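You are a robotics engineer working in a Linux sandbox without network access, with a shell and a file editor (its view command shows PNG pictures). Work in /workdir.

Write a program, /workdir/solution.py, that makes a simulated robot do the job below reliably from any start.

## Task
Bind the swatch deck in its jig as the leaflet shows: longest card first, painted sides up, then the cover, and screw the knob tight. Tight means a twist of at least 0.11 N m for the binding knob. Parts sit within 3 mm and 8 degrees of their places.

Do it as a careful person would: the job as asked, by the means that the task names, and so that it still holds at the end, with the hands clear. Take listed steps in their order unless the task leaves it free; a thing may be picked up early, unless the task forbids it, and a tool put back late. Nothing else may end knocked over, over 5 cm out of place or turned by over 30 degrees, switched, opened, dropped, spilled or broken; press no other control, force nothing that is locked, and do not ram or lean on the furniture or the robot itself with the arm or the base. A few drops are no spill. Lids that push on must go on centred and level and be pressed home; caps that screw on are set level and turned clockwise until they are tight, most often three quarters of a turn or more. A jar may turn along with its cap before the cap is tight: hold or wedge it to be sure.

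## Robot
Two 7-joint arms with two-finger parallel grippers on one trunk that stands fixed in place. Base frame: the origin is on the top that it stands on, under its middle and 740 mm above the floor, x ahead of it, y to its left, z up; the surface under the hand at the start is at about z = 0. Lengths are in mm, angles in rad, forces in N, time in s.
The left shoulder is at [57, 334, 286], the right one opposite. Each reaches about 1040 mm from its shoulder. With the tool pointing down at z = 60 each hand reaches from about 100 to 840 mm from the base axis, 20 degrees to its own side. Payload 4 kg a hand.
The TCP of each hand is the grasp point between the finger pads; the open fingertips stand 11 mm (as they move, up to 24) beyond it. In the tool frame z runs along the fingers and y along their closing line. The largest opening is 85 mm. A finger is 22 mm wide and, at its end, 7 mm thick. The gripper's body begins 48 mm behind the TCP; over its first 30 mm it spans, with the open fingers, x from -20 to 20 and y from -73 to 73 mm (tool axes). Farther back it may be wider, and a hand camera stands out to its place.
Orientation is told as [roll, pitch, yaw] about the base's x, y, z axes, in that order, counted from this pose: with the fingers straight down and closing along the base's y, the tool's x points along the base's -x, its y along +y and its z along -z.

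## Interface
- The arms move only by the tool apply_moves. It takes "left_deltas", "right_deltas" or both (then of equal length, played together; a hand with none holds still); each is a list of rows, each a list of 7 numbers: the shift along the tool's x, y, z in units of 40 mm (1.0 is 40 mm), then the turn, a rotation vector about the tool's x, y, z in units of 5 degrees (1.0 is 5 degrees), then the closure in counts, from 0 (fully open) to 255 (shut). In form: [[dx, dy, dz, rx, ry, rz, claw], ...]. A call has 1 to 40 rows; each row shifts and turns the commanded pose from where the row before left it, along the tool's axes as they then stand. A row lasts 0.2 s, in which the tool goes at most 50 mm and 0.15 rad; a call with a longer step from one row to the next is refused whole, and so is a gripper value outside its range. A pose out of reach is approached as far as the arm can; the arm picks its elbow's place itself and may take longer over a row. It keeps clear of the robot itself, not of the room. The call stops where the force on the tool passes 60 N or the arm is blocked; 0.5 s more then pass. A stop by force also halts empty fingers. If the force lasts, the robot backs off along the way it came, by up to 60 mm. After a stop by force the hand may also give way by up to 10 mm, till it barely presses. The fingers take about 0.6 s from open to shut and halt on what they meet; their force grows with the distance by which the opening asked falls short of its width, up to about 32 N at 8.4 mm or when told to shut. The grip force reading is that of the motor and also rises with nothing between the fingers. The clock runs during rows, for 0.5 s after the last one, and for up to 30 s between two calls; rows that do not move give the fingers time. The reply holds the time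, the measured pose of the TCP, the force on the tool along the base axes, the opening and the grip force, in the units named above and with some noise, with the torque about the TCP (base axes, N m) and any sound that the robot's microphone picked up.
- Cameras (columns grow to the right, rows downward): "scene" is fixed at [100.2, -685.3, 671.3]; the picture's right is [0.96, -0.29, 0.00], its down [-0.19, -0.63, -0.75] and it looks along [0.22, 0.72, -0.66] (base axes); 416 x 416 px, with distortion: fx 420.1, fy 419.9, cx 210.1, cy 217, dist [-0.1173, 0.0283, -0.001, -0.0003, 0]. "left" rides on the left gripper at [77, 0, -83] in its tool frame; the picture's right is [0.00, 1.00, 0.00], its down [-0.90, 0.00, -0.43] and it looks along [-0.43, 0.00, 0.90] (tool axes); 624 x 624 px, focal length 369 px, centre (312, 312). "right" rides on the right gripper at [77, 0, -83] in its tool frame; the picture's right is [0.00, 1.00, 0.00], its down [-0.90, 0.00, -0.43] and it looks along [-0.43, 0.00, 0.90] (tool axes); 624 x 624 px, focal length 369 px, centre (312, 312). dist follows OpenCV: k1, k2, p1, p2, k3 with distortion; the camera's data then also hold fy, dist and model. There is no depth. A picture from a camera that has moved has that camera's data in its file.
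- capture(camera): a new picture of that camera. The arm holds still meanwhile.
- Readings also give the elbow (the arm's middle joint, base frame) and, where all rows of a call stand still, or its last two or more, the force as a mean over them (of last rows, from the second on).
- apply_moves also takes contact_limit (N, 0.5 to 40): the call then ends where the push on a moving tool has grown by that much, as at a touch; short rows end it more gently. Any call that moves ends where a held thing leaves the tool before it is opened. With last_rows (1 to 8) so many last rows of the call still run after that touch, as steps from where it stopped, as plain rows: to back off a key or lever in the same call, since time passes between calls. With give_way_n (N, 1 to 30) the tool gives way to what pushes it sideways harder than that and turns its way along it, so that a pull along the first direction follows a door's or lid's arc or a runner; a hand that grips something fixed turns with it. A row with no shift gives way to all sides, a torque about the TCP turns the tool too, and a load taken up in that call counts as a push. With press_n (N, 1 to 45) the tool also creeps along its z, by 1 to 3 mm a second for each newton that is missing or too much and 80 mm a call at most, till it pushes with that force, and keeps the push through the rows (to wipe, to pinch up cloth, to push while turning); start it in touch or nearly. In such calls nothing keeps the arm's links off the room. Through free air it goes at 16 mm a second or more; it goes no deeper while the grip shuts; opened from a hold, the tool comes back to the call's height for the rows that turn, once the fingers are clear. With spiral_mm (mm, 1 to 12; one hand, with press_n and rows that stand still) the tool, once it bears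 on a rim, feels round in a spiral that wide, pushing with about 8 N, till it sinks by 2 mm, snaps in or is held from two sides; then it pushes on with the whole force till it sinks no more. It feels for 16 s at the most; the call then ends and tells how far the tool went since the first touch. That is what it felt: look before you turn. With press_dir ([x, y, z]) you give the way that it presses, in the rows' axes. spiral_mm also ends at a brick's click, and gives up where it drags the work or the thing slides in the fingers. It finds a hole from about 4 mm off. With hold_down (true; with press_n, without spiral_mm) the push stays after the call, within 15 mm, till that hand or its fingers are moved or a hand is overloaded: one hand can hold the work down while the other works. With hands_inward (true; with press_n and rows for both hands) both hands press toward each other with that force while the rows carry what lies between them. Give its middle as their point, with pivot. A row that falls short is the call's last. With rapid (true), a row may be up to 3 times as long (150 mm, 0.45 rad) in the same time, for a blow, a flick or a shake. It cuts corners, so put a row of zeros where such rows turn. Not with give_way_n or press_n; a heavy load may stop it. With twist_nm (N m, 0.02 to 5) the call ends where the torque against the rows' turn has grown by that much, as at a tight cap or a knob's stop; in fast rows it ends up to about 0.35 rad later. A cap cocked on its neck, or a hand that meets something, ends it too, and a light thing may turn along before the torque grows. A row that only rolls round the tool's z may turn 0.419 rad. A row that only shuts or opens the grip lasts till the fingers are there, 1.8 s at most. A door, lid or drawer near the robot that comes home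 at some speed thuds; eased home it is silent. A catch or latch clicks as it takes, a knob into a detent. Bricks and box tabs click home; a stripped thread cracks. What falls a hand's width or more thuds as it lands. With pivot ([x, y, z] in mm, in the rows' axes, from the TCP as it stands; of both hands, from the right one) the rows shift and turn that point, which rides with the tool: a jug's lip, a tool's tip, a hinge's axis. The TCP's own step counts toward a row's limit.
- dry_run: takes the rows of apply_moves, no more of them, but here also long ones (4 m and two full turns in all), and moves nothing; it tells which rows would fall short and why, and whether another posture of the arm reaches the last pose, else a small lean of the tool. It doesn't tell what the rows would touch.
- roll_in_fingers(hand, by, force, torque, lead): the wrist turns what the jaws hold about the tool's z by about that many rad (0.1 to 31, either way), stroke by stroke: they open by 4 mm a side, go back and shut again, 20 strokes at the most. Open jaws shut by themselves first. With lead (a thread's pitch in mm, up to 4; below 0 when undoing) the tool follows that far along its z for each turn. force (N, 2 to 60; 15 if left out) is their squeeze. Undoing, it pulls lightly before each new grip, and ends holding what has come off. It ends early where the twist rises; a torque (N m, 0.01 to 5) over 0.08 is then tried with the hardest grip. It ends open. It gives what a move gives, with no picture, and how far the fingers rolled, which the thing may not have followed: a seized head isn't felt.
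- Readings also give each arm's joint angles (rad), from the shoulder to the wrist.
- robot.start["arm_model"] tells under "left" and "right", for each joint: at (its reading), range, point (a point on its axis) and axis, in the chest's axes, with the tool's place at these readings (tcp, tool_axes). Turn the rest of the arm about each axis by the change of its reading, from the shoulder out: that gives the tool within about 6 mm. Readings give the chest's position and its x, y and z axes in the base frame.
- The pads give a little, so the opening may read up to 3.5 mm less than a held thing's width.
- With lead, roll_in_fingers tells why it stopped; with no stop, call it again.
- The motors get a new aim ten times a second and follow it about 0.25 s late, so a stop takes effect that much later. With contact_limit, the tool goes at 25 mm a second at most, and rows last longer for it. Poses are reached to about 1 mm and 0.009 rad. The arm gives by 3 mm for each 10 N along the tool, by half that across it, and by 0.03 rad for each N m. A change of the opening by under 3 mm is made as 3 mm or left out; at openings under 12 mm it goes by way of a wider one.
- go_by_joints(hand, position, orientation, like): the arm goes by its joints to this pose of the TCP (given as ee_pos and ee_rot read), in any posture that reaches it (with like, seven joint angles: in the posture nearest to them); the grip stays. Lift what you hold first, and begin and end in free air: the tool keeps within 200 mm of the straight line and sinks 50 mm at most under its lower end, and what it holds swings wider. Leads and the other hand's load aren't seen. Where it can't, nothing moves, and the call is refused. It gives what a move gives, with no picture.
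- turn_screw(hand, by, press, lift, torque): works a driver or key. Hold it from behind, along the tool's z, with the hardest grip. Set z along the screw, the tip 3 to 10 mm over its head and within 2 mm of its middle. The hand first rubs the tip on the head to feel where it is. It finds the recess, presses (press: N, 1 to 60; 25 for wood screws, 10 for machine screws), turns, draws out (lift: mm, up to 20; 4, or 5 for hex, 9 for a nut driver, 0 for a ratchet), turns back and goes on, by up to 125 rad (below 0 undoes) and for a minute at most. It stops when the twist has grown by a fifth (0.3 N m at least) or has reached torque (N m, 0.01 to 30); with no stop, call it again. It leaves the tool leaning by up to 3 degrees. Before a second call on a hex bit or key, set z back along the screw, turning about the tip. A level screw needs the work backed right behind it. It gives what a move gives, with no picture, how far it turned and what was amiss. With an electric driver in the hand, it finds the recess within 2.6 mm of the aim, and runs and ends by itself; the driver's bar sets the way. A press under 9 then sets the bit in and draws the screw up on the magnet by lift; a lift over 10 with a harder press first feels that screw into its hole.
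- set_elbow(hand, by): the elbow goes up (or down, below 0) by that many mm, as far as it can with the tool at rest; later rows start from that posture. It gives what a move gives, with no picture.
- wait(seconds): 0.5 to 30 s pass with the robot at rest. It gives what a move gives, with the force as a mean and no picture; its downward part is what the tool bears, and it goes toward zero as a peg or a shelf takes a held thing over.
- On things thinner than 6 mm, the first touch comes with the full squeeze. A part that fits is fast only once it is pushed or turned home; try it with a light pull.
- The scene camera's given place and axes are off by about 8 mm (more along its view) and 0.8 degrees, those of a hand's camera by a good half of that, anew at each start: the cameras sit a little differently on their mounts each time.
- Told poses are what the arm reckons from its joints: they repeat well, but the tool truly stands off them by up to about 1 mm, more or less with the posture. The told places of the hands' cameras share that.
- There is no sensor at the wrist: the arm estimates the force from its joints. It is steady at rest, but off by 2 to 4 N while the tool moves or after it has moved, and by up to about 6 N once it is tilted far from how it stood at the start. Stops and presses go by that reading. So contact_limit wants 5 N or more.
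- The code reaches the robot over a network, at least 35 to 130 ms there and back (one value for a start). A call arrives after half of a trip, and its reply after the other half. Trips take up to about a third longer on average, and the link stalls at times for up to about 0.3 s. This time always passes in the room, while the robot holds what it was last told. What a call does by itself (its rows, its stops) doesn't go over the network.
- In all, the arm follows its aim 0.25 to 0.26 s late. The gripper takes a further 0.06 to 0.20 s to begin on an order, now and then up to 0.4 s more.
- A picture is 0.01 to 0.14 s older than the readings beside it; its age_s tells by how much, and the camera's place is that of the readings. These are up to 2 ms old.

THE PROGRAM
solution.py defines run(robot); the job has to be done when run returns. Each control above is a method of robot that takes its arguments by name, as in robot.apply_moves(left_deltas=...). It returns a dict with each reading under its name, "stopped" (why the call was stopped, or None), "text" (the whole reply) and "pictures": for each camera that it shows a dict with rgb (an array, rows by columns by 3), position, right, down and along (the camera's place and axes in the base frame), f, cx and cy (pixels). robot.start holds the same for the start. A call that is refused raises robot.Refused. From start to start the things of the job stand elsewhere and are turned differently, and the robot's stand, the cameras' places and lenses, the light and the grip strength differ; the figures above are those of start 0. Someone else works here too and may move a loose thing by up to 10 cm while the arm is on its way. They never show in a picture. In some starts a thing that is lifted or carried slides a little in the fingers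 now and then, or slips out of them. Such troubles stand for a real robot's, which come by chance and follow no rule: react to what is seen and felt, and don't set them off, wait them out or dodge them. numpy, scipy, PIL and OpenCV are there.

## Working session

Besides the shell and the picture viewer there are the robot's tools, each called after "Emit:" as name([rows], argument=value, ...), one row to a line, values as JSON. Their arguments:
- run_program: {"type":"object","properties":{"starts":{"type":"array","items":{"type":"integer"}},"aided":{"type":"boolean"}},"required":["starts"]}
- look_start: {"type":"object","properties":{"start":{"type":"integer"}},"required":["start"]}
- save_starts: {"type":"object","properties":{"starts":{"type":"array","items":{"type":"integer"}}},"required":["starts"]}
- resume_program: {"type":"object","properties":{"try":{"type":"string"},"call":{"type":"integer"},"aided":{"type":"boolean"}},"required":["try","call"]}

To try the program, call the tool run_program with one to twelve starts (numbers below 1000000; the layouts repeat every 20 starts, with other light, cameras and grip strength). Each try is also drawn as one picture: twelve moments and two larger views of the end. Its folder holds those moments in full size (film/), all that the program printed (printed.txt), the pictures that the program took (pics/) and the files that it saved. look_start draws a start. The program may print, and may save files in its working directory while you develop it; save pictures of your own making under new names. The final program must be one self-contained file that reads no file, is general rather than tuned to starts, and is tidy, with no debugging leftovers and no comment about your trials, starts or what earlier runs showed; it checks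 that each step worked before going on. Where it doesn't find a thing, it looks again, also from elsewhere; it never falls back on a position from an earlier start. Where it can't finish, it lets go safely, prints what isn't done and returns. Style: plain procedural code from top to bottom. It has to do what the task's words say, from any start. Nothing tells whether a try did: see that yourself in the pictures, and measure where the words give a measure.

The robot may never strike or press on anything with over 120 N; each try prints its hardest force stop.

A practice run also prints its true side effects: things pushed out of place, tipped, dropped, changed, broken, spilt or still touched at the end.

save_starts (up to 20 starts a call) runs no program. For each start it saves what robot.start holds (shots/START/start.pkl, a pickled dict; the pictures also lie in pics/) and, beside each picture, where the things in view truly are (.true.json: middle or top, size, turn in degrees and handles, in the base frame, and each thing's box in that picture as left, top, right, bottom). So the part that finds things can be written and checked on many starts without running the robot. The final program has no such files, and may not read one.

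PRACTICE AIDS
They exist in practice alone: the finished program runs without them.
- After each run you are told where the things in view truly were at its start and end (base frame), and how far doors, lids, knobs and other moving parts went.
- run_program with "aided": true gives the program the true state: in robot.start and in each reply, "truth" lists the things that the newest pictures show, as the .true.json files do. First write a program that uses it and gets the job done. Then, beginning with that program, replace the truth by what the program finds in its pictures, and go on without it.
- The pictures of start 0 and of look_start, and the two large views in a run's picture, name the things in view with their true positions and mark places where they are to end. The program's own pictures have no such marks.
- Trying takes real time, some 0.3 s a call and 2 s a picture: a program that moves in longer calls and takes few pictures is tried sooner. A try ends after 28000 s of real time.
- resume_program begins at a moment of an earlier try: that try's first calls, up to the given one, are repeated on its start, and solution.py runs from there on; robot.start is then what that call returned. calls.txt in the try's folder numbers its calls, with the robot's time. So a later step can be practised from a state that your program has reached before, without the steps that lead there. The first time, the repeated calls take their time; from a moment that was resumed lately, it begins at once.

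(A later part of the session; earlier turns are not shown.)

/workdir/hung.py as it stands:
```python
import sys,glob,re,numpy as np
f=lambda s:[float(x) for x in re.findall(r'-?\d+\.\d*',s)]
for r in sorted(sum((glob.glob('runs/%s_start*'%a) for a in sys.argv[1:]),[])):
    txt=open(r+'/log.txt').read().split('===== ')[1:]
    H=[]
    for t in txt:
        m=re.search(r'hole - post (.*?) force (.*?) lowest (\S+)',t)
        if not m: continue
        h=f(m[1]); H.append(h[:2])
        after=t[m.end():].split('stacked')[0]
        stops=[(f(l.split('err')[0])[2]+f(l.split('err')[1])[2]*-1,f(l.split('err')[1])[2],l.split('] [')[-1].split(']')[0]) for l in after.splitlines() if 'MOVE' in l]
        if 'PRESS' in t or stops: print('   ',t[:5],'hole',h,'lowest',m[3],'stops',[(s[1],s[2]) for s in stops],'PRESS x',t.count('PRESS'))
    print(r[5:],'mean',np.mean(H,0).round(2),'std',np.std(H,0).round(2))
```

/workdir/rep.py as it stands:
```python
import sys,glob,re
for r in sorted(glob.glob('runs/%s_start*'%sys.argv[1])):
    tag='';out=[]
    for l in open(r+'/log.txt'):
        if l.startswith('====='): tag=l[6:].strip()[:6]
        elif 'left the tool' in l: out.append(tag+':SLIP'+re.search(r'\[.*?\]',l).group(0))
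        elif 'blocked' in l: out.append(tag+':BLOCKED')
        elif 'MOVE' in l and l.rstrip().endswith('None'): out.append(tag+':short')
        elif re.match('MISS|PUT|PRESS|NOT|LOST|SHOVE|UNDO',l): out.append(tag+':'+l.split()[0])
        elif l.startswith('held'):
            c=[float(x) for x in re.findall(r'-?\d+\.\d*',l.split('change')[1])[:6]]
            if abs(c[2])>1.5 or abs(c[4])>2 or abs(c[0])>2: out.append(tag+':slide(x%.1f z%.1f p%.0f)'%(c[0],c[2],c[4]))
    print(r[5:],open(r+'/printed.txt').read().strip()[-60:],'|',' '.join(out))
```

Emit:
run_program(starts=[64,65,66,67,68,69,70,71,72,73,74,75])

```text
start 64: the program ran to its end; ended at 590 s after 399 calls; force stops 0; side effects: none; picture: runs/047_start64/film.png
truly, at the start (base frame, mm): umber swatch card middle [404.0, 127.0, 15.0], turned -90.0 degrees; sienna swatch card middle [304.0, -107.0, 15.0], turned -90.0 degrees; sap swatch card middle [412.0, -239.0, 15.0], turned -90.0 degrees; leaf swatch card middle [416.0, 259.0, 15.0], turned -90.0 degrees; viridian swatch card middle [420.0, -41.0, 15.0], turned -90.0 degrees; cerulean swatch card middle [424.0, -173.0, 15.0], turned -90.0 degrees; ultramarine swatch card middle [284.0, 193.0, 15.0], turned -90.0 degrees; violet swatch card middle [432.0, 193.0, 15.0], turned -90.0 degrees; rose swatch card middle [276.0, -173.0, 15.0], turned -90.0 degrees; alizarin swatch card middle [272.0, -41.0, 15.0], turned -90.0 degrees; burnt orange swatch card middle [268.0, 259.0, 15.0], turned -90.0 degrees; gold swatch card middle [264.0, -239.0, 15.0], turned -90.0 degrees; lemon swatch card middle [452.0, -107.0, 15.0], turned -90.0 degrees; deck cover middle [257.0, 127.0, 16.0], turned -90.0 degrees; binding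 knob middle [466.0, 50.0, 15.0], turned -122.0 degrees; swatch leaflet middle [625.0, 10.0, 133.0], turned -90.0 degrees
truly, at the end (base frame, mm): umber swatch card middle [352.0, 42.0, 23.0], turned -89.0 degrees; sienna swatch card middle [356.0, 42.0, 25.0], turned -89.0 degrees; sap swatch card middle [360.0, 43.0, 27.0], turned -90.0 degrees; leaf swatch card middle [364.0, 42.0, 29.0], turned -90.0 degrees; viridian swatch card middle [368.0, 42.0, 31.0], turned -90.0 degrees; cerulean swatch card middle [372.0, 42.0, 33.0], turned -89.0 degrees; ultramarine swatch card middle [376.0, 42.0, 35.0], turned -89.0 degrees; violet swatch card middle [380.0, 42.0, 37.0], turned -89.0 degrees; rose swatch card middle [384.0, 42.0, 39.0], turned -89.0 degrees; alizarin swatch card middle [388.0, 43.0, 41.0], turned -89.0 degrees; burnt orange swatch card middle [392.0, 42.0, 43.0], turned -89.0 degrees; gold swatch card middle [396.0, 43.0, 45.0], turned -90.0 degrees; lemon swatch card middle [400.0, 43.0, 47.0], turned -90.0 degrees; deck cover middle [405.0, 43.0, 49.0], turned -91.0 degrees; binding knob middle [425.0, 43.0, 59.0], turned 99.0 degrees; deck back middle [348.0, 41.0, 37.0], turned -89.0 degrees
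The deck is bound and the knob is tight.

start 65: the program ran to its end; ended at 589 s after 388 calls; force stops 0; side effects: none; picture: runs/047_start65/film.png
truly, at the start (base frame, mm): umber swatch card middle [404.0, 27.0, 15.0], turned -90.0 degrees; sienna swatch card middle [304.0, -207.0, 15.0], turned -90.0 degrees; sap swatch card middle [412.0, -339.0, 15.0], turned -90.0 degrees; leaf swatch card middle [416.0, 159.0, 15.0], turned -90.0 degrees; viridian swatch card middle [420.0, -141.0, 15.0], turned -90.0 degrees; cerulean swatch card middle [424.0, -273.0, 15.0], turned -90.0 degrees; ultramarine swatch card middle [284.0, 93.0, 15.0], turned -90.0 degrees; violet swatch card middle [432.0, 93.0, 15.0], turned -90.0 degrees; rose swatch card middle [276.0, -273.0, 15.0], turned -90.0 degrees; alizarin swatch card middle [272.0, -141.0, 15.0], turned -90.0 degrees; burnt orange swatch card middle [268.0, 159.0, 15.0], turned -90.0 degrees; gold swatch card middle [264.0, -339.0, 15.0], turned -90.0 degrees; lemon swatch card middle [452.0, -207.0, 15.0], turned -90.0 degrees; deck cover middle [257.0, 27.0, 16.0], turned -90.0 degrees; binding knob middle [479.0, -57.0, 15.0], turned 90.0 degrees; swatch leaflet middle [620.0, -80.0, 133.0], turned -90.0 degrees
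truly, at the end (base frame, mm): umber swatch card middle [352.0, -58.0, 23.0], turned -90.0 degrees; sienna swatch card middle [357.0, -58.0, 25.0], turned -90.0 degrees; sap swatch card middle [361.0, -58.0, 27.0], turned -90.0 degrees; leaf swatch card middle [365.0, -58.0, 29.0], turned -90.0 degrees; viridian swatch card middle [369.0, -58.0, 31.0], turned -90.0 degrees; cerulean swatch card middle [373.0, -58.0, 33.0], turned -90.0 degrees; ultramarine swatch card middle [376.0, -58.0, 35.0], turned -90.0 degrees; violet swatch card middle [380.0, -58.0, 37.0], turned -90.0 degrees; rose swatch card middle [384.0, -58.0, 39.0], turned -90.0 degrees; alizarin swatch card middle [388.0, -58.0, 41.0], turned -90.0 degrees; burnt orange swatch card middle [392.0, -58.0, 43.0], turned -89.0 degrees; gold swatch card middle [396.0, -58.0, 45.0], turned -89.0 degrees; lemon swatch card middle [400.0, -58.0, 47.0], turned -89.0 degrees; deck cover middle [405.0, -57.0, 49.0], turned -89.0 degrees; binding knob middle [426.0, -58.0, 59.0], turned -47.0 degrees; deck back middle [349.0, -59.0, 37.0], turned -89.0 degrees
The deck is bound and the knob is tight.

start 66: the program ran to its end; ended at 587 s after 412 calls; force stops 0; side effects: none; picture: runs/047_start66/film.png
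truly, at the start (base frame, mm): umber swatch card middle [354.0, -23.0, 15.0], turned -90.0 degrees; sienna swatch card middle [254.0, -257.0, 15.0], turned -90.0 degrees; sap swatch card middle [362.0, -389.0, 15.0], turned -90.0 degrees; leaf swatch card middle [366.0, 109.0, 15.0], turned -90.0 degrees; viridian swatch card middle [370.0, -191.0, 15.0], turned -90.0 degrees; cerulean swatch card middle [374.0, -323.0, 15.0], turned -90.0 degrees; ultramarine swatch card middle [234.0, 43.0, 15.0], turned -90.0 degrees; violet swatch card middle [382.0, 43.0, 15.0], turned -90.0 degrees; rose swatch card middle [226.0, -323.0, 15.0], turned -90.0 degrees; alizarin swatch card middle [222.0, -191.0, 15.0], turned -90.0 degrees; burnt orange swatch card middle [218.0, 109.0, 15.0], turned -90.0 degrees; gold swatch card middle [214.0, -389.0, 15.0], turned -90.0 degrees; lemon swatch card middle [402.0, -257.0, 15.0], turned -90.0 degrees; deck cover middle [207.0, -23.0, 16.0], turned -90.0 degrees; binding knob middle [421.0, -136.0, 15.0], turned -30.0 degrees; swatch leaflet middle [570.0, -130.0, 133.0], turned -90.0 degrees
truly, at the end (base frame, mm): umber swatch card middle [302.0, -107.0, 23.0], turned -89.0 degrees; sienna swatch card middle [305.0, -107.0, 25.0], turned -89.0 degrees; sap swatch card middle [309.0, -107.0, 27.0], turned -89.0 degrees; leaf swatch card middle [313.0, -107.0, 29.0], turned -89.0 degrees; viridian swatch card middle [318.0, -107.0, 31.0], turned -89.0 degrees; cerulean swatch card middle [322.0, -107.0, 33.0], turned -89.0 degrees; ultramarine swatch card middle [326.0, -107.0, 35.0], turned -89.0 degrees; violet swatch card middle [330.0, -107.0, 37.0], turned -89.0 degrees; rose swatch card middle [334.0, -107.0,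 39.0], turned -89.0 degrees; alizarin swatch card middle [338.0, -107.0, 41.0], turned -89.0 degrees; burnt orange swatch card middle [342.0, -107.0, 43.0], turned -89.0 degrees; gold swatch card middle [347.0, -106.0, 45.0], turned -89.0 degrees; lemon swatch card middle [350.0, -106.0, 47.0], turned -89.0 degrees; deck cover middle [354.0, -106.0, 49.0], turned -90.0 degrees; binding knob middle [375.0, -107.0, 59.0], turned -167.0 degrees; deck back middle [298.0, -108.0, 37.0], turned -89.0 degrees
The deck is bound and the knob is tight.

start 67: the program ran to its end; ended at 582 s after 396 calls; force stops 0; side effects: none; picture: runs/047_start67/film.png
truly, at the start (base frame, mm): umber swatch card middle [404.0, 77.0, 15.0], turned -90.0 degrees; sienna swatch card middle [304.0, -157.0, 15.0], turned -90.0 degrees; sap swatch card middle [412.0, -289.0, 15.0], turned -90.0 degrees; leaf swatch card middle [416.0, 209.0, 15.0], turned -90.0 degrees; viridian swatch card middle [420.0, -91.0, 15.0], turned -90.0 degrees; cerulean swatch card middle [424.0, -223.0, 15.0], turned -90.0 degrees; ultramarine swatch card middle [284.0, 143.0, 15.0], turned -90.0 degrees; violet swatch card middle [432.0, 143.0, 15.0], turned -90.0 degrees; rose swatch card middle [276.0, -223.0, 15.0], turned -90.0 degrees; alizarin swatch card middle [272.0, -91.0, 15.0], turned -90.0 degrees; burnt orange swatch card middle [268.0, 209.0, 15.0], turned -90.0 degrees; gold swatch card middle [264.0, -289.0, 15.0], turned -90.0 degrees; lemon swatch card middle [452.0, -157.0, 15.0], turned -90.0 degrees; deck cover middle [257.0, 77.0, 16.0], turned -90.0 degrees; binding knob middle [479.0, -7.0, 15.0], turned 90.0 degrees; swatch leaflet middle [623.0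, -23.0, 133.0], turned -89.0 degrees
truly, at the end (base frame, mm): umber swatch card middle [351.0, -7.0, 23.0], turned -90.0 degrees; sienna swatch card middle [355.0, -6.0, 25.0], turned -90.0 degrees; sap swatch card middle [359.0, -6.0, 27.0], turned -91.0 degrees; leaf swatch card middle [363.0, -6.0, 29.0], turned -90.0 degrees; viridian swatch card middle [367.0, -6.0, 31.0], turned -90.0 degrees; cerulean swatch card middle [371.0, -6.0, 33.0], turned -90.0 degrees; ultramarine swatch card middle [375.0, -6.0, 35.0], turned -90.0 degrees; violet swatch card middle [379.0, -6.0, 37.0], turned -90.0 degrees; rose swatch card middle [383.0, -6.0, 39.0], turned -90.0 degrees; alizarin swatch card middle [387.0, -6.0, 41.0], turned -90.0 degrees; burnt orange swatch card middle [391.0, -6.0, 43.0], turned -90.0 degrees; gold swatch card middle [396.0, -6.0, 45.0], turned -90.0 degrees; lemon swatch card middle [399.0, -6.0, 47.0], turned -90.0 degrees; deck cover middle [404.0, -6.0, 49.0], turned -89.0 degrees; binding knob middle [425.0, -6.0, 59.0], turned -27.0 degrees; deck back middle [348.0, -7.0, 37.0], turned -89.0 degrees
The deck is bound and the knob is tight.

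start 68: the program ran to its end; ended at 591 s after 389 calls; force stops 0; side effects: none; picture: runs/047_start68/film.png
truly, at the start (base frame, mm): umber swatch card middle [354.0, 27.0, 15.0], turned -90.0 degrees; sienna swatch card middle [254.0, -207.0, 15.0], turned -90.0 degrees; sap swatch card middle [362.0, -339.0, 15.0], turned -90.0 degrees; leaf swatch card middle [366.0, 159.0, 15.0], turned -90.0 degrees; viridian swatch card middle [370.0, -141.0, 15.0], turned -90.0 degrees; cerulean swatch card middle [374.0, -273.0, 15.0], turned -90.0 degrees; ultramarine swatch card middle [234.0, 93.0, 15.0], turned -90.0 degrees; violet swatch card middle [382.0, 93.0, 15.0], turned -90.0 degrees; rose swatch card middle [226.0, -273.0, 15.0], turned -90.0 degrees; alizarin swatch card middle [222.0, -141.0, 15.0], turned -90.0 degrees; burnt orange swatch card middle [218.0, 159.0, 15.0], turned -90.0 degrees; gold swatch card middle [214.0, -339.0, 15.0], turned -90.0 degrees; lemon swatch card middle [402.0, -207.0, 15.0], turned -90.0 degrees; deck cover middle [207.0, 27.0, 16.0], turned -90.0 degrees; binding knob middle [429.0, -57.0, 15.0], turned 90.0 degrees; swatch leaflet middle [573.0, -83.0, 133.0], turned -91.0 degrees
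truly, at the end (base frame, mm): umber swatch card middle [302.0, -58.0, 23.0], turned -90.0 degrees; sienna swatch card middle [306.0, -58.0, 25.0], turned -90.0 degrees; sap swatch card middle [310.0, -58.0, 27.0], turned -90.0 degrees; leaf swatch card middle [314.0, -58.0, 29.0], turned -90.0 degrees; viridian swatch card middle [318.0, -58.0, 31.0], turned -90.0 degrees; cerulean swatch card middle [322.0, -57.0, 33.0], turned -90.0 degrees; ultramarine swatch card middle [326.0, -58.0, 35.0], turned -90.0 degrees; violet swatch card middle [330.0, -58.0, 37.0], turned -90.0 degrees; rose swatch card middle [335.0, -58.0, 39.0], turned -90.0 degrees; alizarin swatch card middle [338.0, -58.0, 41.0], turned -90.0 degrees; burnt orange swatch card middle [343.0, -57.0, 43.0], turned -90.0 degrees; gold swatch card middle [346.0, -57.0, 45.0], turned -90.0 degrees; lemon swatch card middle [351.0, -57.0, 47.0], turned -90.0 degrees; deck cover middle [355.0, -57.0, 49.0], turned -90.0 degrees; binding knob middle [375.0, -58.0, 59.0], turned -45.0 degrees; deck back middle [298.0, -59.0, 37.0], turned -89.0 degrees
The deck is bound and the knob is tight.

start 69: the program ran to its end; ended at 598 s after 390 calls; force stops 0; side effects: none; picture: runs/047_start69/film.png
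truly, at the start (base frame, mm): umber swatch card middle [354.0, 27.0, 15.0], turned -90.0 degrees; sienna swatch card middle [254.0, -207.0, 15.0], turned -90.0 degrees; sap swatch card middle [362.0, -339.0, 15.0], turned -90.0 degrees; leaf swatch card middle [366.0, 159.0, 15.0], turned -90.0 degrees; viridian swatch card middle [370.0, -141.0, 15.0], turned -90.0 degrees; cerulean swatch card middle [374.0, -273.0, 15.0], turned -90.0 degrees; ultramarine swatch card middle [234.0, 93.0, 15.0], turned -90.0 degrees; violet swatch card middle [382.0, 93.0, 15.0], turned -90.0 degrees; rose swatch card middle [226.0, -273.0, 15.0], turned -90.0 degrees; alizarin swatch card middle [222.0, -141.0, 15.0], turned -90.0 degrees; burnt orange swatch card middle [218.0, 159.0, 15.0], turned -90.0 degrees; gold swatch card middle [214.0, -339.0, 15.0], turned -90.0 degrees; lemon swatch card middle [402.0, -207.0, 15.0], turned -90.0 degrees; deck cover middle [207.0, 27.0, 16.0], turned -90.0 degrees; binding knob middle [433.0, -21.0, 15.0], turned 104.0 degrees; swatch leaflet middle [574.0, -54.0, 133.0], turned -90.0 degrees
truly, at the end (base frame, mm): umber swatch card middle [302.0, -58.0, 23.0], turned -90.0 degrees; sienna swatch card middle [306.0, -58.0, 25.0], turned -90.0 degrees; sap swatch card middle [311.0, -58.0, 27.0], turned -90.0 degrees; leaf swatch card middle [314.0, -58.0, 29.0], turned -90.0 degrees; viridian swatch card middle [318.0, -58.0, 31.0], turned -90.0 degrees; cerulean swatch card middle [322.0, -57.0, 33.0], turned -90.0 degrees; ultramarine swatch card middle [326.0, -58.0, 35.0], turned -90.0 degrees; violet swatch card middle [330.0, -57.0, 37.0], turned -90.0 degrees; rose swatch card middle [334.0, -58.0, 39.0], turned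 -90.0 degrees; alizarin swatch card middle [338.0, -57.0, 41.0], turned -90.0 degrees; burnt orange swatch card middle [343.0, -58.0, 43.0], turned -90.0 degrees; gold swatch card middle [346.0, -57.0, 45.0], turned -90.0 degrees; lemon swatch card middle [351.0, -57.0, 47.0], turned -90.0 degrees; deck cover middle [355.0, -57.0, 49.0], turned -90.0 degrees; binding knob middle [375.0, -57.0, 59.0], turned -36.0 degrees; deck back middle [298.0, -59.0, 37.0], turned -89.0 degrees
The deck is bound and the knob is tight.

start 70: the program ran to its end; ended at 582 s after 393 calls; force stops 0; side effects: none; picture: runs/047_start70/film.png
truly, at the start (base frame, mm): umber swatch card middle [354.0, 27.0, 15.0], turned -90.0 degrees; sienna swatch card middle [254.0, -207.0, 15.0], turned -90.0 degrees; sap swatch card middle [362.0, -339.0, 15.0], turned -90.0 degrees; leaf swatch card middle [366.0, 159.0, 15.0], turned -90.0 degrees; viridian swatch card middle [370.0, -141.0, 15.0], turned -90.0 degrees; cerulean swatch card middle [374.0, -273.0, 15.0], turned -90.0 degrees; ultramarine swatch card middle [234.0, 93.0, 15.0], turned -90.0 degrees; violet swatch card middle [382.0, 93.0, 15.0], turned -90.0 degrees; rose swatch card middle [226.0, -273.0, 15.0], turned -90.0 degrees; alizarin swatch card middle [222.0, -141.0, 15.0], turned -90.0 degrees; burnt orange swatch card middle [218.0, 159.0, 15.0], turned -90.0 degrees; gold swatch card middle [214.0, -339.0, 15.0], turned -90.0 degrees; lemon swatch card middle [402.0, -207.0, 15.0], turned -90.0 degrees; deck cover middle [207.0, 27.0, 16.0], turned -90.0 degrees; binding knob middle [436.0, -98.0, 15.0], turned 3.0 degrees; swatch leaflet middle [574.0, -54.0, 133.0], turned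 -91.0 degrees
truly, at the end (base frame, mm): umber swatch card middle [301.0, -56.0, 23.0], turned -90.0 degrees; sienna swatch card middle [306.0, -56.0, 25.0], turned -90.0 degrees; sap swatch card middle [310.0, -56.0, 27.0], turned -91.0 degrees; leaf swatch card middle [314.0, -56.0, 29.0], turned -90.0 degrees; viridian swatch card middle [317.0, -56.0, 31.0], turned -90.0 degrees; cerulean swatch card middle [322.0, -56.0, 33.0], turned -91.0 degrees; ultramarine swatch card middle [326.0, -56.0, 35.0], turned -90.0 degrees; violet swatch card middle [330.0, -56.0, 37.0], turned -90.0 degrees; rose swatch card middle [334.0, -56.0, 39.0], turned -90.0 degrees; alizarin swatch card middle [338.0, -56.0, 41.0], turned -90.0 degrees; burnt orange swatch card middle [341.0, -56.0, 43.0], turned -90.0 degrees; gold swatch card middle [346.0, -56.0, 45.0], turned -90.0 degrees; lemon swatch card middle [350.0, -56.0, 47.0], turned -90.0 degrees; deck cover middle [354.0, -56.0, 49.0], turned -90.0 degrees; binding knob middle [375.0, -57.0, 59.0], turned -137.0 degrees; deck back middle [298.0, -56.0, 37.0], turned -90.0 degrees
The deck is bound and the knob is tight.

start 71: the program ran to its end; ended at 588 s after 394 calls; force stops 0; side effects: none; picture: runs/047_start71/film.png
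truly, at the start (base frame, mm): umber swatch card middle [354.0, -23.0, 15.0], turned -90.0 degrees; sienna swatch card middle [254.0, -257.0, 15.0], turned -90.0 degrees; sap swatch card middle [362.0, -389.0, 15.0], turned -90.0 degrees; leaf swatch card middle [366.0, 109.0, 15.0], turned -90.0 degrees; viridian swatch card middle [370.0, -191.0, 15.0], turned -90.0 degrees; cerulean swatch card middle [374.0, -323.0, 15.0], turned -90.0 degrees; ultramarine swatch card middle [234.0, 43.0, 15.0], turned -90.0 degrees; violet swatch card middle [382.0, 43.0, 15.0], turned -90.0 degrees; rose swatch card middle [226.0, -323.0, 15.0], turned -90.0 degrees; alizarin swatch card middle [222.0, -191.0, 15.0], turned -90.0 degrees; burnt orange swatch card middle [218.0, 109.0, 15.0], turned -90.0 degrees; gold swatch card middle [214.0, -389.0, 15.0], turned -90.0 degrees; lemon swatch card middle [402.0, -257.0, 15.0], turned -90.0 degrees; deck cover middle [207.0, -23.0, 16.0], turned -90.0 degrees; binding knob middle [429.0, -107.0, 15.0], turned 90.0 degrees; swatch leaflet middle [570.0, -130.0, 133.0], turned -90.0 degrees
truly, at the end (base frame, mm): umber swatch card middle [302.0, -108.0, 23.0], turned -90.0 degrees; sienna swatch card middle [306.0, -108.0, 25.0], turned -90.0 degrees; sap swatch card middle [310.0, -108.0, 27.0], turned -89.0 degrees; leaf swatch card middle [314.0, -108.0, 29.0], turned -90.0 degrees; viridian swatch card middle [318.0, -108.0, 31.0], turned -89.0 degrees; cerulean swatch card middle [322.0, -108.0, 33.0], turned -89.0 degrees; ultramarine swatch card middle [327.0, -108.0, 35.0], turned -89.0 degrees; violet swatch card middle [330.0, -108.0, 37.0], turned -89.0 degrees; rose swatch card middle [334.0, -108.0, 39.0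], turned -90.0 degrees; alizarin swatch card middle [338.0, -107.0, 41.0], turned -90.0 degrees; burnt orange swatch card middle [342.0, -108.0, 43.0], turned -90.0 degrees; gold swatch card middle [346.0, -107.0, 45.0], turned -90.0 degrees; lemon swatch card middle [350.0, -107.0, 47.0], turned -90.0 degrees; deck cover middle [355.0, -107.0, 49.0], turned -90.0 degrees; binding knob middle [375.0, -107.0, 59.0], turned -45.0 degrees; deck back middle [298.0, -109.0, 37.0], turned -88.0 degrees
The deck is bound and the knob is tight.

start 72: the program ran to its end; ended at 611 s after 400 calls; force stops 0; side effects: none; picture: runs/047_start72/film.png
truly, at the start (base frame, mm): umber swatch card middle [404.0, -23.0, 15.0], turned -90.0 degrees; sienna swatch card middle [304.0, -257.0, 15.0], turned -90.0 degrees; sap swatch card middle [412.0, -389.0, 15.0], turned -90.0 degrees; leaf swatch card middle [416.0, 109.0, 15.0], turned -90.0 degrees; viridian swatch card middle [420.0, -191.0, 15.0], turned -90.0 degrees; cerulean swatch card middle [424.0, -323.0, 15.0], turned -90.0 degrees; ultramarine swatch card middle [284.0, 43.0, 15.0], turned -90.0 degrees; violet swatch card middle [432.0, 43.0, 15.0], turned -90.0 degrees; rose swatch card middle [276.0, -323.0, 15.0], turned -90.0 degrees; alizarin swatch card middle [272.0, -191.0, 15.0], turned -90.0 degrees; burnt orange swatch card middle [268.0, 109.0, 15.0], turned -90.0 degrees; gold swatch card middle [264.0, -389.0, 15.0], turned -90.0 degrees; lemon swatch card middle [452.0, -257.0, 15.0], turned -90.0 degrees; deck cover middle [257.0, -23.0, 16.0], turned -90.0 degrees; binding knob middle [468.0, -102.0, 15.0], turned 100.0 degrees; swatch leaflet middle [623.0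, -155.0, 133.0], turned -89.0 degrees
truly, at the end (base frame, mm): umber swatch card middle [351.0, -107.0, 23.0], turned -90.0 degrees; sienna swatch card middle [355.0, -107.0, 25.0], turned -91.0 degrees; sap swatch card middle [359.0, -107.0, 27.0], turned -91.0 degrees; leaf swatch card middle [363.0, -107.0, 29.0], turned -90.0 degrees; viridian swatch card middle [367.0, -107.0, 31.0], turned -90.0 degrees; cerulean swatch card middle [372.0, -107.0, 33.0], turned -90.0 degrees; ultramarine swatch card middle [375.0, -108.0, 35.0], turned -90.0 degrees; violet swatch card middle [380.0, -108.0, 37.0], turned -90.0 degrees; rose swatch card middle [384.0, -108.0, 39.0], turned -90.0 degrees; alizarin swatch card middle [388.0, -107.0, 41.0], turned -90.0 degrees; burnt orange swatch card middle [392.0, -107.0, 43.0], turned -90.0 degrees; gold swatch card middle [396.0, -107.0, 45.0], turned -90.0 degrees; lemon swatch card middle [399.0, -107.0, 47.0], turned -90.0 degrees; deck cover middle [404.0, -107.0, 49.0], turned -89.0 degrees; binding knob middle [425.0, -107.0, 59.0], turned -32.0 degrees; deck back middle [348.0, -109.0, 37.0], turned -89.0 degrees
The deck is bound and the knob is tight.

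start 73: the program ran to its end; ended at 136 s after 105 calls; force stops 0; side effects: none; picture: runs/047_start73/film.png
truly, at the start (base frame, mm): umber swatch card middle [354.0, 127.0, 15.0], turned -90.0 degrees; sienna swatch card middle [254.0, -107.0, 15.0], turned -90.0 degrees; sap swatch card middle [362.0, -239.0, 15.0], turned -90.0 degrees; leaf swatch card middle [366.0, 259.0, 15.0], turned -90.0 degrees; viridian swatch card middle [370.0, -41.0, 15.0], turned -90.0 degrees; cerulean swatch card middle [374.0, -173.0, 15.0], turned -90.0 degrees; ultramarine swatch card middle [234.0, 193.0, 15.0], turned -90.0 degrees; violet swatch card middle [382.0, 193.0, 15.0], turned -90.0 degrees; rose swatch card middle [226.0, -173.0, 15.0], turned -90.0 degrees; alizarin swatch card middle [222.0, -41.0, 15.0], turned -90.0 degrees; burnt orange swatch card middle [218.0, 259.0, 15.0], turned -90.0 degrees; gold swatch card middle [214.0, -239.0, 15.0], turned -90.0 degrees; lemon swatch card middle [402.0, -107.0, 15.0], turned -90.0 degrees; deck cover middle [207.0, 127.0, 16.0], turned -90.0 degrees; binding knob middle [445.0, 39.0, 15.0], turned -135.0 degrees; swatch leaflet middle [583.0, -32.0, 133.0], turned -90.0 degrees
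truly, at the end (base frame, mm): umber swatch card middle [302.0, 44.0, 23.0], turned -90.0 degrees; sienna swatch card middle [306.0, 43.0, 25.0], turned -90.0 degrees; sap swatch card middle [327.0, -40.0, 17.0], turned -89.0 degrees; leaf swatch card middle [366.0, 259.0, 15.0], turned -90.0 degrees; viridian swatch card middle [370.0, -40.0, 15.0], turned -90.0 degrees; cerulean swatch card middle [374.0, -173.0, 15.0], turned -90.0 degrees; ultramarine swatch card middle [234.0, 193.0, 15.0], turned -90.0 degrees; violet swatch card middle [382.0, 193.0, 15.0], turned -90.0 degrees; rose swatch card middle [226.0, -173.0, 15.0], turned -90.0 degrees; alizarin swatch card middle [222.0, -41.0, 15.0], turned -90.0 degrees; burnt orange swatch card middle [218.0, 259.0, 15.0], turned -90.0 degrees; gold swatch card middle [214.0, -239.0, 15.0], turned -90.0 degrees; lemon swatch card middle [402.0, -107.0, 15.0], turned -90.0 degrees; deck cover middle [207.0, 127.0, 16.0], turned -90.0 degrees; binding knob middle [445.0, 39.0, 15.0], turned -135.0 degrees; deck back middle [298.0, 43.0, 37.0], turned -90.0 degrees
Not done: the 154 mm card lies where the fingers cannot get hold of it. Not fitted: 154 mm card, 146 mm card, 138 mm card, 130 mm card, 122 mm card, 114 mm card, 106 mm card, 98 mm card, 90 mm card, 82 mm card, 74 mm card, cover, knob.

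start 74: the program ran to its end; ended at 605 s after 392 calls; force stops 0; side effects: none; picture: runs/047_start74/film.png
truly, at the start (base frame, mm): umber swatch card middle [354.0, 27.0, 15.0], turned -90.0 degrees; sienna swatch card middle [254.0, -207.0, 15.0], turned -90.0 degrees; sap swatch card middle [362.0, -339.0, 15.0], turned -90.0 degrees; leaf swatch card middle [366.0, 159.0, 15.0], turned -90.0 degrees; viridian swatch card middle [370.0, -141.0, 15.0], turned -90.0 degrees; cerulean swatch card middle [374.0, -273.0, 15.0], turned -90.0 degrees; ultramarine swatch card middle [234.0, 93.0, 15.0], turned -90.0 degrees; violet swatch card middle [382.0, 93.0, 15.0], turned -90.0 degrees; rose swatch card middle [226.0, -273.0, 15.0], turned -90.0 degrees; alizarin swatch card middle [222.0, -141.0, 15.0], turned -90.0 degrees; burnt orange swatch card middle [218.0, 159.0, 15.0], turned -90.0 degrees; gold swatch card middle [214.0, -339.0, 15.0], turned -90.0 degrees; lemon swatch card middle [402.0, -207.0, 15.0], turned -90.0 degrees; deck cover middle [207.0, 27.0, 16.0], turned -90.0 degrees; binding knob middle [418.0, -27.0, 15.0], turned 36.0 degrees; swatch leaflet middle [570.0, -80.0, 133.0], turned -90.0 degrees
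truly, at the end (base frame, mm): umber swatch card middle [303.0, -57.0, 23.0], turned -90.0 degrees; sienna swatch card middle [307.0, -57.0, 25.0], turned -90.0 degrees; sap swatch card middle [310.0, -57.0, 27.0], turned -90.0 degrees; leaf swatch card middle [314.0, -57.0, 29.0], turned -90.0 degrees; viridian swatch card middle [319.0, -57.0, 31.0], turned -90.0 degrees; cerulean swatch card middle [323.0, -57.0, 33.0], turned -90.0 degrees; ultramarine swatch card middle [327.0, -57.0, 35.0], turned -90.0 degrees; violet swatch card middle [330.0, -57.0, 37.0], turned -90.0 degrees; rose swatch card middle [334.0, -57.0, 39.0], turned -90.0 degrees; alizarin swatch card middle [339.0, -56.0, 41.0], turned -90.0 degrees; burnt orange swatch card middle [343.0, -56.0, 43.0], turned -90.0 degrees; gold swatch card middle [347.0, -56.0, 45.0], turned -90.0 degrees; lemon swatch card middle [351.0, -56.0, 47.0], turned -90.0 degrees; deck cover middle [356.0, -56.0, 49.0], turned -90.0 degrees; binding knob middle [375.0, -57.0, 59.0], turned -105.0 degrees; deck back middle [298.0, -54.0, 37.0], turned -92.0 degrees
The deck is bound and the knob is tight.

start 75: the program ran to its end; ended at 461 s after 401 calls; force stops 0; side effects: none; picture: runs/047_start75/film.png
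truly, at the start (base frame, mm): umber swatch card middle [354.0, 27.0, 15.0], turned -90.0 degrees; sienna swatch card middle [254.0, -207.0, 15.0], turned -90.0 degrees; sap swatch card middle [362.0, -339.0, 15.0], turned -90.0 degrees; leaf swatch card middle [366.0, 159.0, 15.0], turned -90.0 degrees; viridian swatch card middle [370.0, -141.0, 15.0], turned -90.0 degrees; cerulean swatch card middle [374.0, -273.0, 15.0], turned -90.0 degrees; ultramarine swatch card middle [234.0, 93.0, 15.0], turned -90.0 degrees; violet swatch card middle [382.0, 93.0, 15.0], turned -90.0 degrees; rose swatch card middle [226.0, -273.0, 15.0], turned -90.0 degrees; alizarin swatch card middle [222.0, -141.0, 15.0], turned -90.0 degrees; burnt orange swatch card middle [218.0, 159.0, 15.0], turned -90.0 degrees; gold swatch card middle [214.0, -339.0, 15.0], turned -90.0 degrees; lemon swatch card middle [402.0, -207.0, 15.0], turned -90.0 degrees; deck cover middle [207.0, 27.0, 16.0], turned -90.0 degrees; binding knob middle [414.0, -45.0, 15.0], turned -164.0 degrees; swatch leaflet middle [576.0, -60.0, 133.0], turned -92.0 degrees
truly, at the end (base frame, mm): umber swatch card middle [302.0, -58.0, 23.0], turned -89.0 degrees; sienna swatch card middle [306.0, -57.0, 25.0], turned -89.0 degrees; sap swatch card middle [310.0, -57.0, 27.0], turned -89.0 degrees; leaf swatch card middle [315.0, -57.0, 29.0], turned -90.0 degrees; viridian swatch card middle [319.0, -57.0, 31.0], turned -90.0 degrees; cerulean swatch card middle [323.0, -57.0, 32.0], turned -90.0 degrees; ultramarine swatch card middle [327.0, -57.0, 34.0], turned -90.0 degrees; violet swatch card middle [331.0, -57.0, 36.0], turned -90.0 degrees; rose swatch card middle [335.0, -58.0, 38.0], turned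 -90.0 degrees; alizarin swatch card middle [339.0, -57.0, 40.0], turned -90.0 degrees; burnt orange swatch card middle [343.0, -58.0, 42.0], turned -90.0 degrees; gold swatch card middle [347.0, -58.0, 44.0], turned -90.0 degrees; lemon swatch card middle [351.0, -57.0, 46.0], turned -90.0 degrees; deck cover middle [355.0, -56.0, 48.0], turned -90.0 degrees; binding knob middle [414.0, -45.0, 15.0], turned -164.0 degrees; swatch leaflet middle [576.0, -60.0, 133.0], turned -92.0 degrees
Not done: the cover lies where the fingers cannot get hold of it. Not fitted: cover, knob.
```

```bash
cd /workdir; python3 rep.py 047; python3 hung.py 047; python3 st.py 047; echo; sed -n '/===== cover/,$p' runs/047_start75/log.txt | cut -c1-220; echo; sed -n '/===== 154/,$p' runs/047_start73/log.txt | cut -c1-220
```

```text
047_start64 The deck is bound and the knob is tight. | 
047_start65 The deck is bound and the knob is tight. | 
047_start66 The deck is bound and the knob is tight. | 
047_start67 The deck is bound and the knob is tight. | 114 mm:slide(x-0.1 z-1.7 p0)
047_start68 The deck is bound and the knob is tight. | 
047_start69 The deck is bound and the knob is tight. | 
047_start70 The deck is bound and the knob is tight. | 
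047_start71 The deck is bound and the knob is tight. | 154 mm:slide(x0.1 z-2.3 p-0) 130 mm:slide(x-0.4 z-2.0 p-0) 106 mm:slide(x-0.1 z-3.4 p-1)
047_start72 The deck is bound and the knob is tight. | 
047_start73 98 mm card, 90 mm card, 82 mm card, 74 mm card, cover, knob. | 154 mm:SLIP[310.03  42.43  88.77] 154 mm:NOT 154 mm:LOST
047_start74 The deck is bound and the knob is tight. | 
047_start75  the fingers cannot get hold of it. Not fitted: cover, knob. | 146 mm:slide(x1.9 z-1.7 p0) 82 mm :short 82 mm :LOST 74 mm :PRESS cover :LOST
047_start64 mean [ 0.25 -0.08] std [0.27 0.32]
    122 m hole [0.73, -0.24, 52.82] lowest 40.6 stops [(-6.79, '0.4, -0.3, 1.2')] PRESS x 0
047_start65 mean [0.04 0.04] std [0.45 0.26]
047_start66 mean [0.16 0.12] std [0.42 0.38]
047_start67 mean [0.1  0.01] std [0.37 0.38]
047_start68 mean [0.02 0.07] std [0.45 0.34]
    114 m hole [0.23, 0.0, 52.93] lowest 40.1 stops [(-7.92, '-0.5, -1.5, 1.1')] PRESS x 0
047_start69 mean [-0.01  0.08] std [0.41 0.33]
    130 m hole [0.1, 0.09, 53.56] lowest 37.6 stops [(-2.51, '0.8, 1.1, 3.5')] PRESS x 0
047_start70 mean [0.21 0.03] std [0.46 0.22]
047_start71 mean [ 0.24 -0.03] std [0.36 0.28]
047_start72 mean [ 0.07 -0.03] std [0.36 0.3 ]
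047_start73 mean [-0.05  0.32] std [0.46 0.2 ]
047_start74 mean [0.17 0.05] std [0.4  0.31]
    74 mm hole [-0.0, 1.01, 53.3] lowest 50.0 stops [] PRESS x 1
047_start75 mean [0.18 0.2 ] std [0.46 0.43]
stack lowest best [(0.48, '154 m', '047_start73'), (0.49, '154 m', '047_start73'), (0.58, 'cover', '047_start75'), (0.59, 'cover', '047_start75'), (0.79, 'cover', '047_start69')]
stack least margin [(0.49, 0.37, '154 m', '047_start73'), (0.85, 0.97, '74 mm', '047_start75'), (0.59, 0.45, 'cover', '047_start75'), (0.58, 0.42, 'cover', '047_start75'), (0.95, 0.77, 'cover', '047_start71'), (0.95, 0.76, 'cover', '047_start68')]
knob lowest [([0.72, 0.001], 69.74, '047_start64'), ([0.72, 0.003], 86.52, '047_start71'), ([0.72, 0.004], 24.46, '047_start66'), ([0.72, 0.005], 86.26, '047_start69'), ([0.73, 0.001], 24.21, '047_start64'), ([0.75, 0.002], 85.87, '047_start68')]
post lowest share [([2.78, 0.73], '047_start70'), ([2.67, 0.77], '047_start71'), ([2.41, 0.79], '047_start66'), ([2.55, 0.81], '047_start69')] r 2.41 2.78
held lowest score [([0.78, 0.79], 0.2, 'cover', '047_start75'), ([0.8, 0.7], 0.2, 'cover', '047_start70'), ([0.8, 0.86], 0.2, 'cover', '047_start72'), ([0.81, 0.83], 0.2, 'cover', '047_start64')]
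held lowest share [([0.84, 0.67], 0.2, 'cover', '047_start69'), ([0.8, 0.7], 0.2, 'cover', '047_start70'), ([0.87, 0.72], 0.2, 'cover', '047_start67'), ([0.92, 0.74], 0.2, 'cover', '047_start66')]
lying lowest [([0.9, 0.99], '98 mm', '047_start64'), ([0.93, 0.78], 'cover', '047_start75'), ([0.93, 0.8], 'cover', '047_start72')] [([0.93, 0.78], 'cover', '047_start75'), ([0.96, 0.79], 'cover', '047_start65'), ([0.97, 0.79], 'cover', '047_start67')]

===== cover t 401.5
grasp depth 7.0 aside 0.0 lean 0
  pic 64 t 404.7
lying [226.62  25.75  15.37] rpy [ 0.   -0.01  0.18] score 0.93 share 0.78 
grip 35.9 33.8 short by -0.1
  pic 65 t 413.1
held 0.2 [377.2  -58.44  74.68] rpy [-1.53 -0.53  0.06] change [ 1.9  -1.06 -0.1 ] rpy [-1.76 -0.64 -0.11] score 0.78 share 0.79 
  pic 66 t 417.0
held 0.2 [375.43 -57.05  53.86] rpy [-0.09  0.13 -0.03] change [-0.24  0.27 -0.29] rpy [-0.05  0.2  -0.08] score 0.90 share 0.82 
hole - post [-0.23  0.5  53.86] force [-0.5, 0.9, 1.3] lowest 51.2
off [ 0.23 -0.5 ]
off [ 0.33 -0.6 ]
off [ 0.13 -0.2 ]
  pic 67 t 424.3
stacked 47.0 0.59 49.4 0.45 
  pic 68 t 426.7
stacked 47.0 0.58 49.4 0.42 
  pic 69 t 430.2
  pic 70 t 433.8
  pic 71 t 443.6
  pic 72 t 446.3
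LOST found [353.96 -60.17  40.  ] rpy [0. 0. 0.] -> [354.65 -56.67  46.88] rpy [ 1.9  -1.32 -0.98] share 0.82 

===== 154 mm card t 83.1
grasp depth 8.0 aside 0.0 lean 0
  pic 15 t 86.9
lying [ 426.69 -240.01   15.79] rpy [ 0.01  0.57 -0.06] score 0.99 share 0.98 
grip 36.0 21.8 short by -0.4
   MOVE [310.03  42.43  88.77] rpy [-0.29  0.12  0.15] err [ -9.92 -52.9   -6.38] [1.83 8.97 4.61] [0.0, -1.3, -0.4] stopped in row 8 (right hand): the held thing left the tool; the commanded pose is now the measured one
  pic 16 t 94.7
NOT HELD 0.0 
  pic 17 t 99.3
stacked 25.0 0.48 49.4 0.26 
  pic 18 t 101.6
stacked 25.0 0.49 49.4 0.37 
  pic 19 t 105.3
  pic 20 t 108.8
  pic 21 t 118.6
  pic 22 t 121.3
LOST found [324.74 -44.51  12.  ] rpy [0. 0. 0.] -> [326.7  -40.72  16.64] rpy [0.32 0.36 0.7 ] share 0.97 
```

View /workdir/runs/047_start75/film.png

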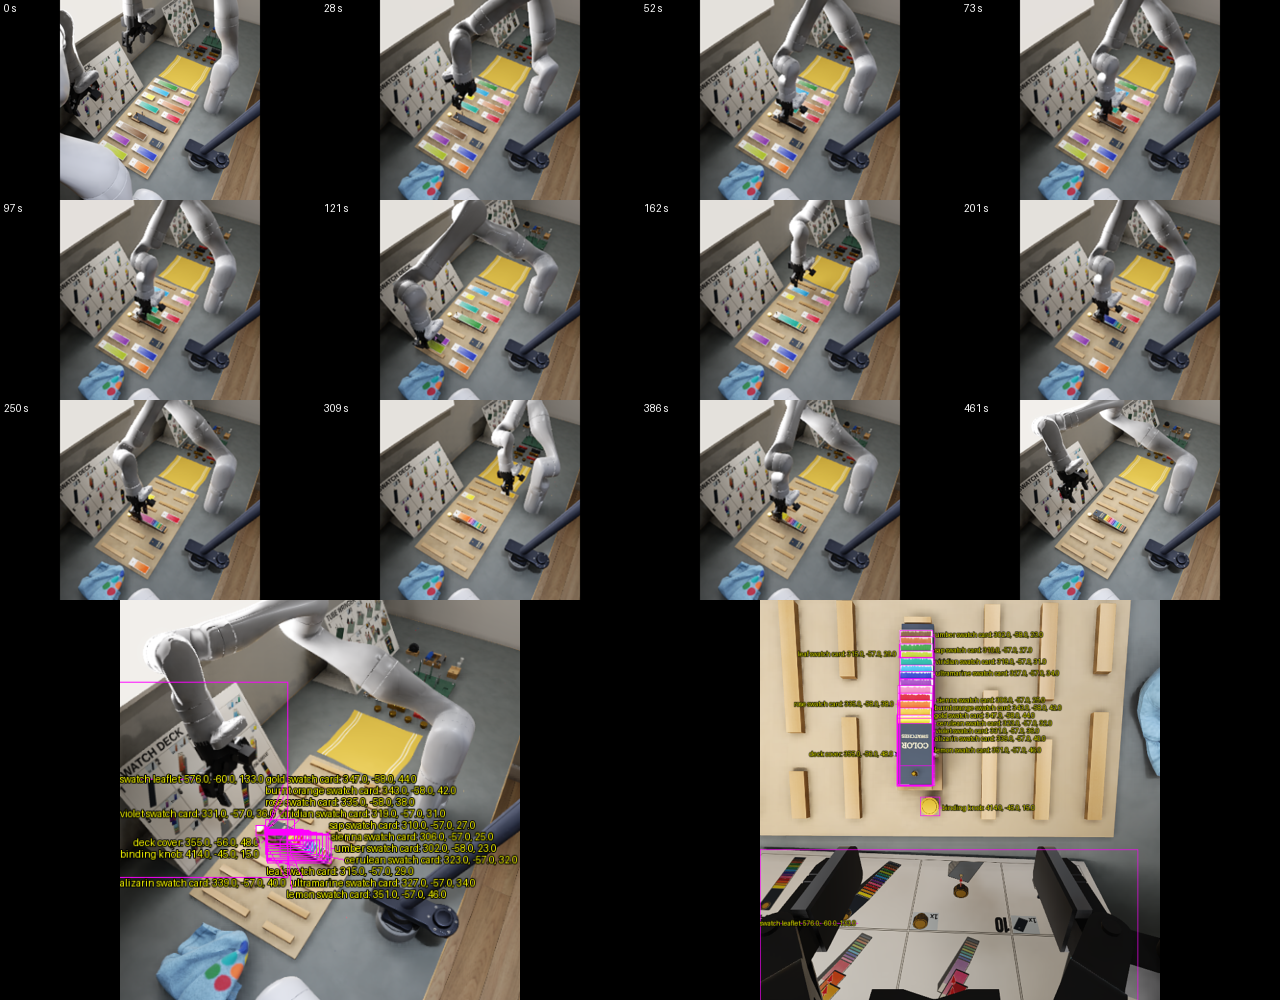

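```bash
cd /workdir && cat data.py; ls runs/047_start75/pics | tail -20; sed -n '/===== 82/,/===== cover/p' runs/047_start75/log.txt | cut -c1-200; head -30 runs/047_start75/log.txt | cut -c1-200
```

```text
import pickle,glob,numpy as np
from PIL import Image
def dataset(d):
    L=pickle.load(open(d+'/log.pkl','rb'))
    fs=[f for f in sorted(glob.glob(d+'/pics/*_right.png')) if not f.endswith('000_right.png')]
    L=[l for l in L if l['cam']=='right']
    assert len(fs)>=len(L),(len(fs),len(L))
    for l,f in zip(L,fs): l['file']=f
    return L
def pic(l):
    p=dict(l['pic']); p['rgb']=np.array(Image.open(l['file']).convert('RGB')); return p
RUNS=sorted(glob.glob('runs/011_start*'))
403_right.json
403_right.png
407_right.json
407_right.png
415_right.json
415_right.png
419_right.json
419_right.png
427_right.json
427_right.png
430_right.json
430_right.png
434_right.json
434_right.png
437_right.json
437_right.png
440_right.json
440_right.png
443_right.json
443_right.png
===== 82 mm card t 302.4
grasp depth 8.0 aside 0.0 lean 14
  pic 51 t 306.4
lying [ 243.54 -338.45   16.02] rpy [0.   0.03 0.06] score 1.00 share 1.00 
settle 4.6
   MOVE [ 209.62 -338.49   33.01] rpy [ 0.   14.03  0.06] err [-1.37 -0.21 -4.35] [ 2.97  8.16 -3.79] [0.6, 0.0, 0.1] None
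  pic 52 t 317.0
  pic 53 t 320.6
  pic 54 t 331.5
  pic 55 t 334.3
LOST found [ 211.56 -340.6    12.  ] rpy [0. 0. 0.] -> [ 213.48 -338.43   15.64] rpy [0.55 0.31 0.48] share 0.98 
grasp depth 8.0 aside 0.0 lean 14
settle 2.8
grip 35.9 34.1 short by 1.0
  pic 56 t 359.7
held 0.2 [376.38 -58.51  72.83] rpy [-1.37  0.51 -0.21] change [ 0.3  -0.76 -0.62] rpy [-1.09  0.49 -0.16] score 0.95 share 0.94 
  pic 57 t 363.5
held 0.2 [374.88 -57.49  52.72] rpy [ 0.52 -0.11  0.14] change [-0.48  0.07 -0.1 ] rpy [ 0.38 -0.06  0.04] score 0.96 share 0.95 
hole - post [-0.78  0.07 52.72] force [0.8, 1.8, 1.0] lowest 48.3
off [ 0.78 -0.06]
off [-0.02 -0.76]
off [-0.22  0.24]
  pic 58 t 371.2
stacked 43.0 0.95 49.4 0.57 
===== 74 mm card t 371.2
grasp depth 8.0 aside 0.0 lean 0
  pic 59 t 374.4
lying [ 425.48 -207.21   16.  ] rpy [-0.    0.66  0.18] score 1.00 share 1.00 
grip 35.9 33.4 short by 0.7
  pic 60 t 382.6
held 0.2 [376.42 -57.44  72.94] rpy [-1.09  0.21  0.17] change [ 0.4  -0.17 -0.9 ] rpy [-0.8   0.06  0.1 ] score 0.99 share 0.98 
  pic 61 t 386.4
held 0.2 [375.66 -56.54  53.3 ] rpy [ 0.21 -0.39  0.19] change [0.02 0.28 0.21] rpy [ 0.21 -0.2   0.02] score 1.00 share 0.96 
hole - post [-0.    1.01 53.3 ] force [0.6, 1.3, 0.9] lowest 50.0
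off [ 0.   -1.01]
off [0.1  0.09]
  pic 62 t 392.5
stacked 45.0 0.85 49.4 0.97 
PRESS
squeeze -3 35.9 20.0 [-0.9, 1.1, 0.4]
  pic 63 t 401.5
stacked 45.0 0.95 49.4 0.53 
===== cover t 401.5
  pic 0 t 6.8
  pic 1 t 10.0
  pic 2 t 14.3
  pic 3 t 18.1
  pic 4 t 22.9
  pic 5 t 27.6
mount [5.21 0.05 2.88] [  2.78   5.22 -10.1 ] rms 0.23 n 31
jig rough [372.69 -55.49   0.  ] rpy [ 0.  0. -0.]
jig fine [374.56 -56.65  21.  ] rpy [0.   0.   0.11] 0.838825 
jig [374.56 -56.65  21.  ] rpy [0.   0.   0.11] found 14
  pic 6 t 36.5
post [375.66 -57.55  55.  ] r 2.59 share 1.00 eye [375.18 -57.07 157.15]
===== 170 mm card t 36.5
grasp depth 8.0 aside 0.0 lean 0
  pic 7 t 39.6
lying [427.04  27.11  14.66] rpy [-0.01  0.89  0.13] score 0.99 share 1.00 
grip 35.9 33.7 short by 0.8
  pic 8 t 47.4
held 0.2 [376.27 -57.81  74.17] rpy [-0.8  -0.43  0.27] change [ 0.59 -0.85  0.29] rpy [-1.08 -0.51  0.02] score 0.99 share 0.97 
  pic 9 t 51.2
held 0.2 [375.67 -56.6   53.3 ] rpy [ 0.01 -0.04  0.29] change [0.11 0.3  0.16] rpy [ 0.01 -0.01  0.03] score 0.99 share 0.97 
hole - post [ 0.01  0.95 53.3 ] force [0.9, 0.1, 1.2] lowest 26.7
off [-0.01 -0.95]
off [ 0.09 -0.95]
off [0.09 0.12]
  pic 10 t 60.9
stacked 21.0 0.95 49.4 0.28 
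===== 162 mm card t 60.9
grasp depth 8.0 aside 0.0 lean 0
  pic 11 t 64.0
```

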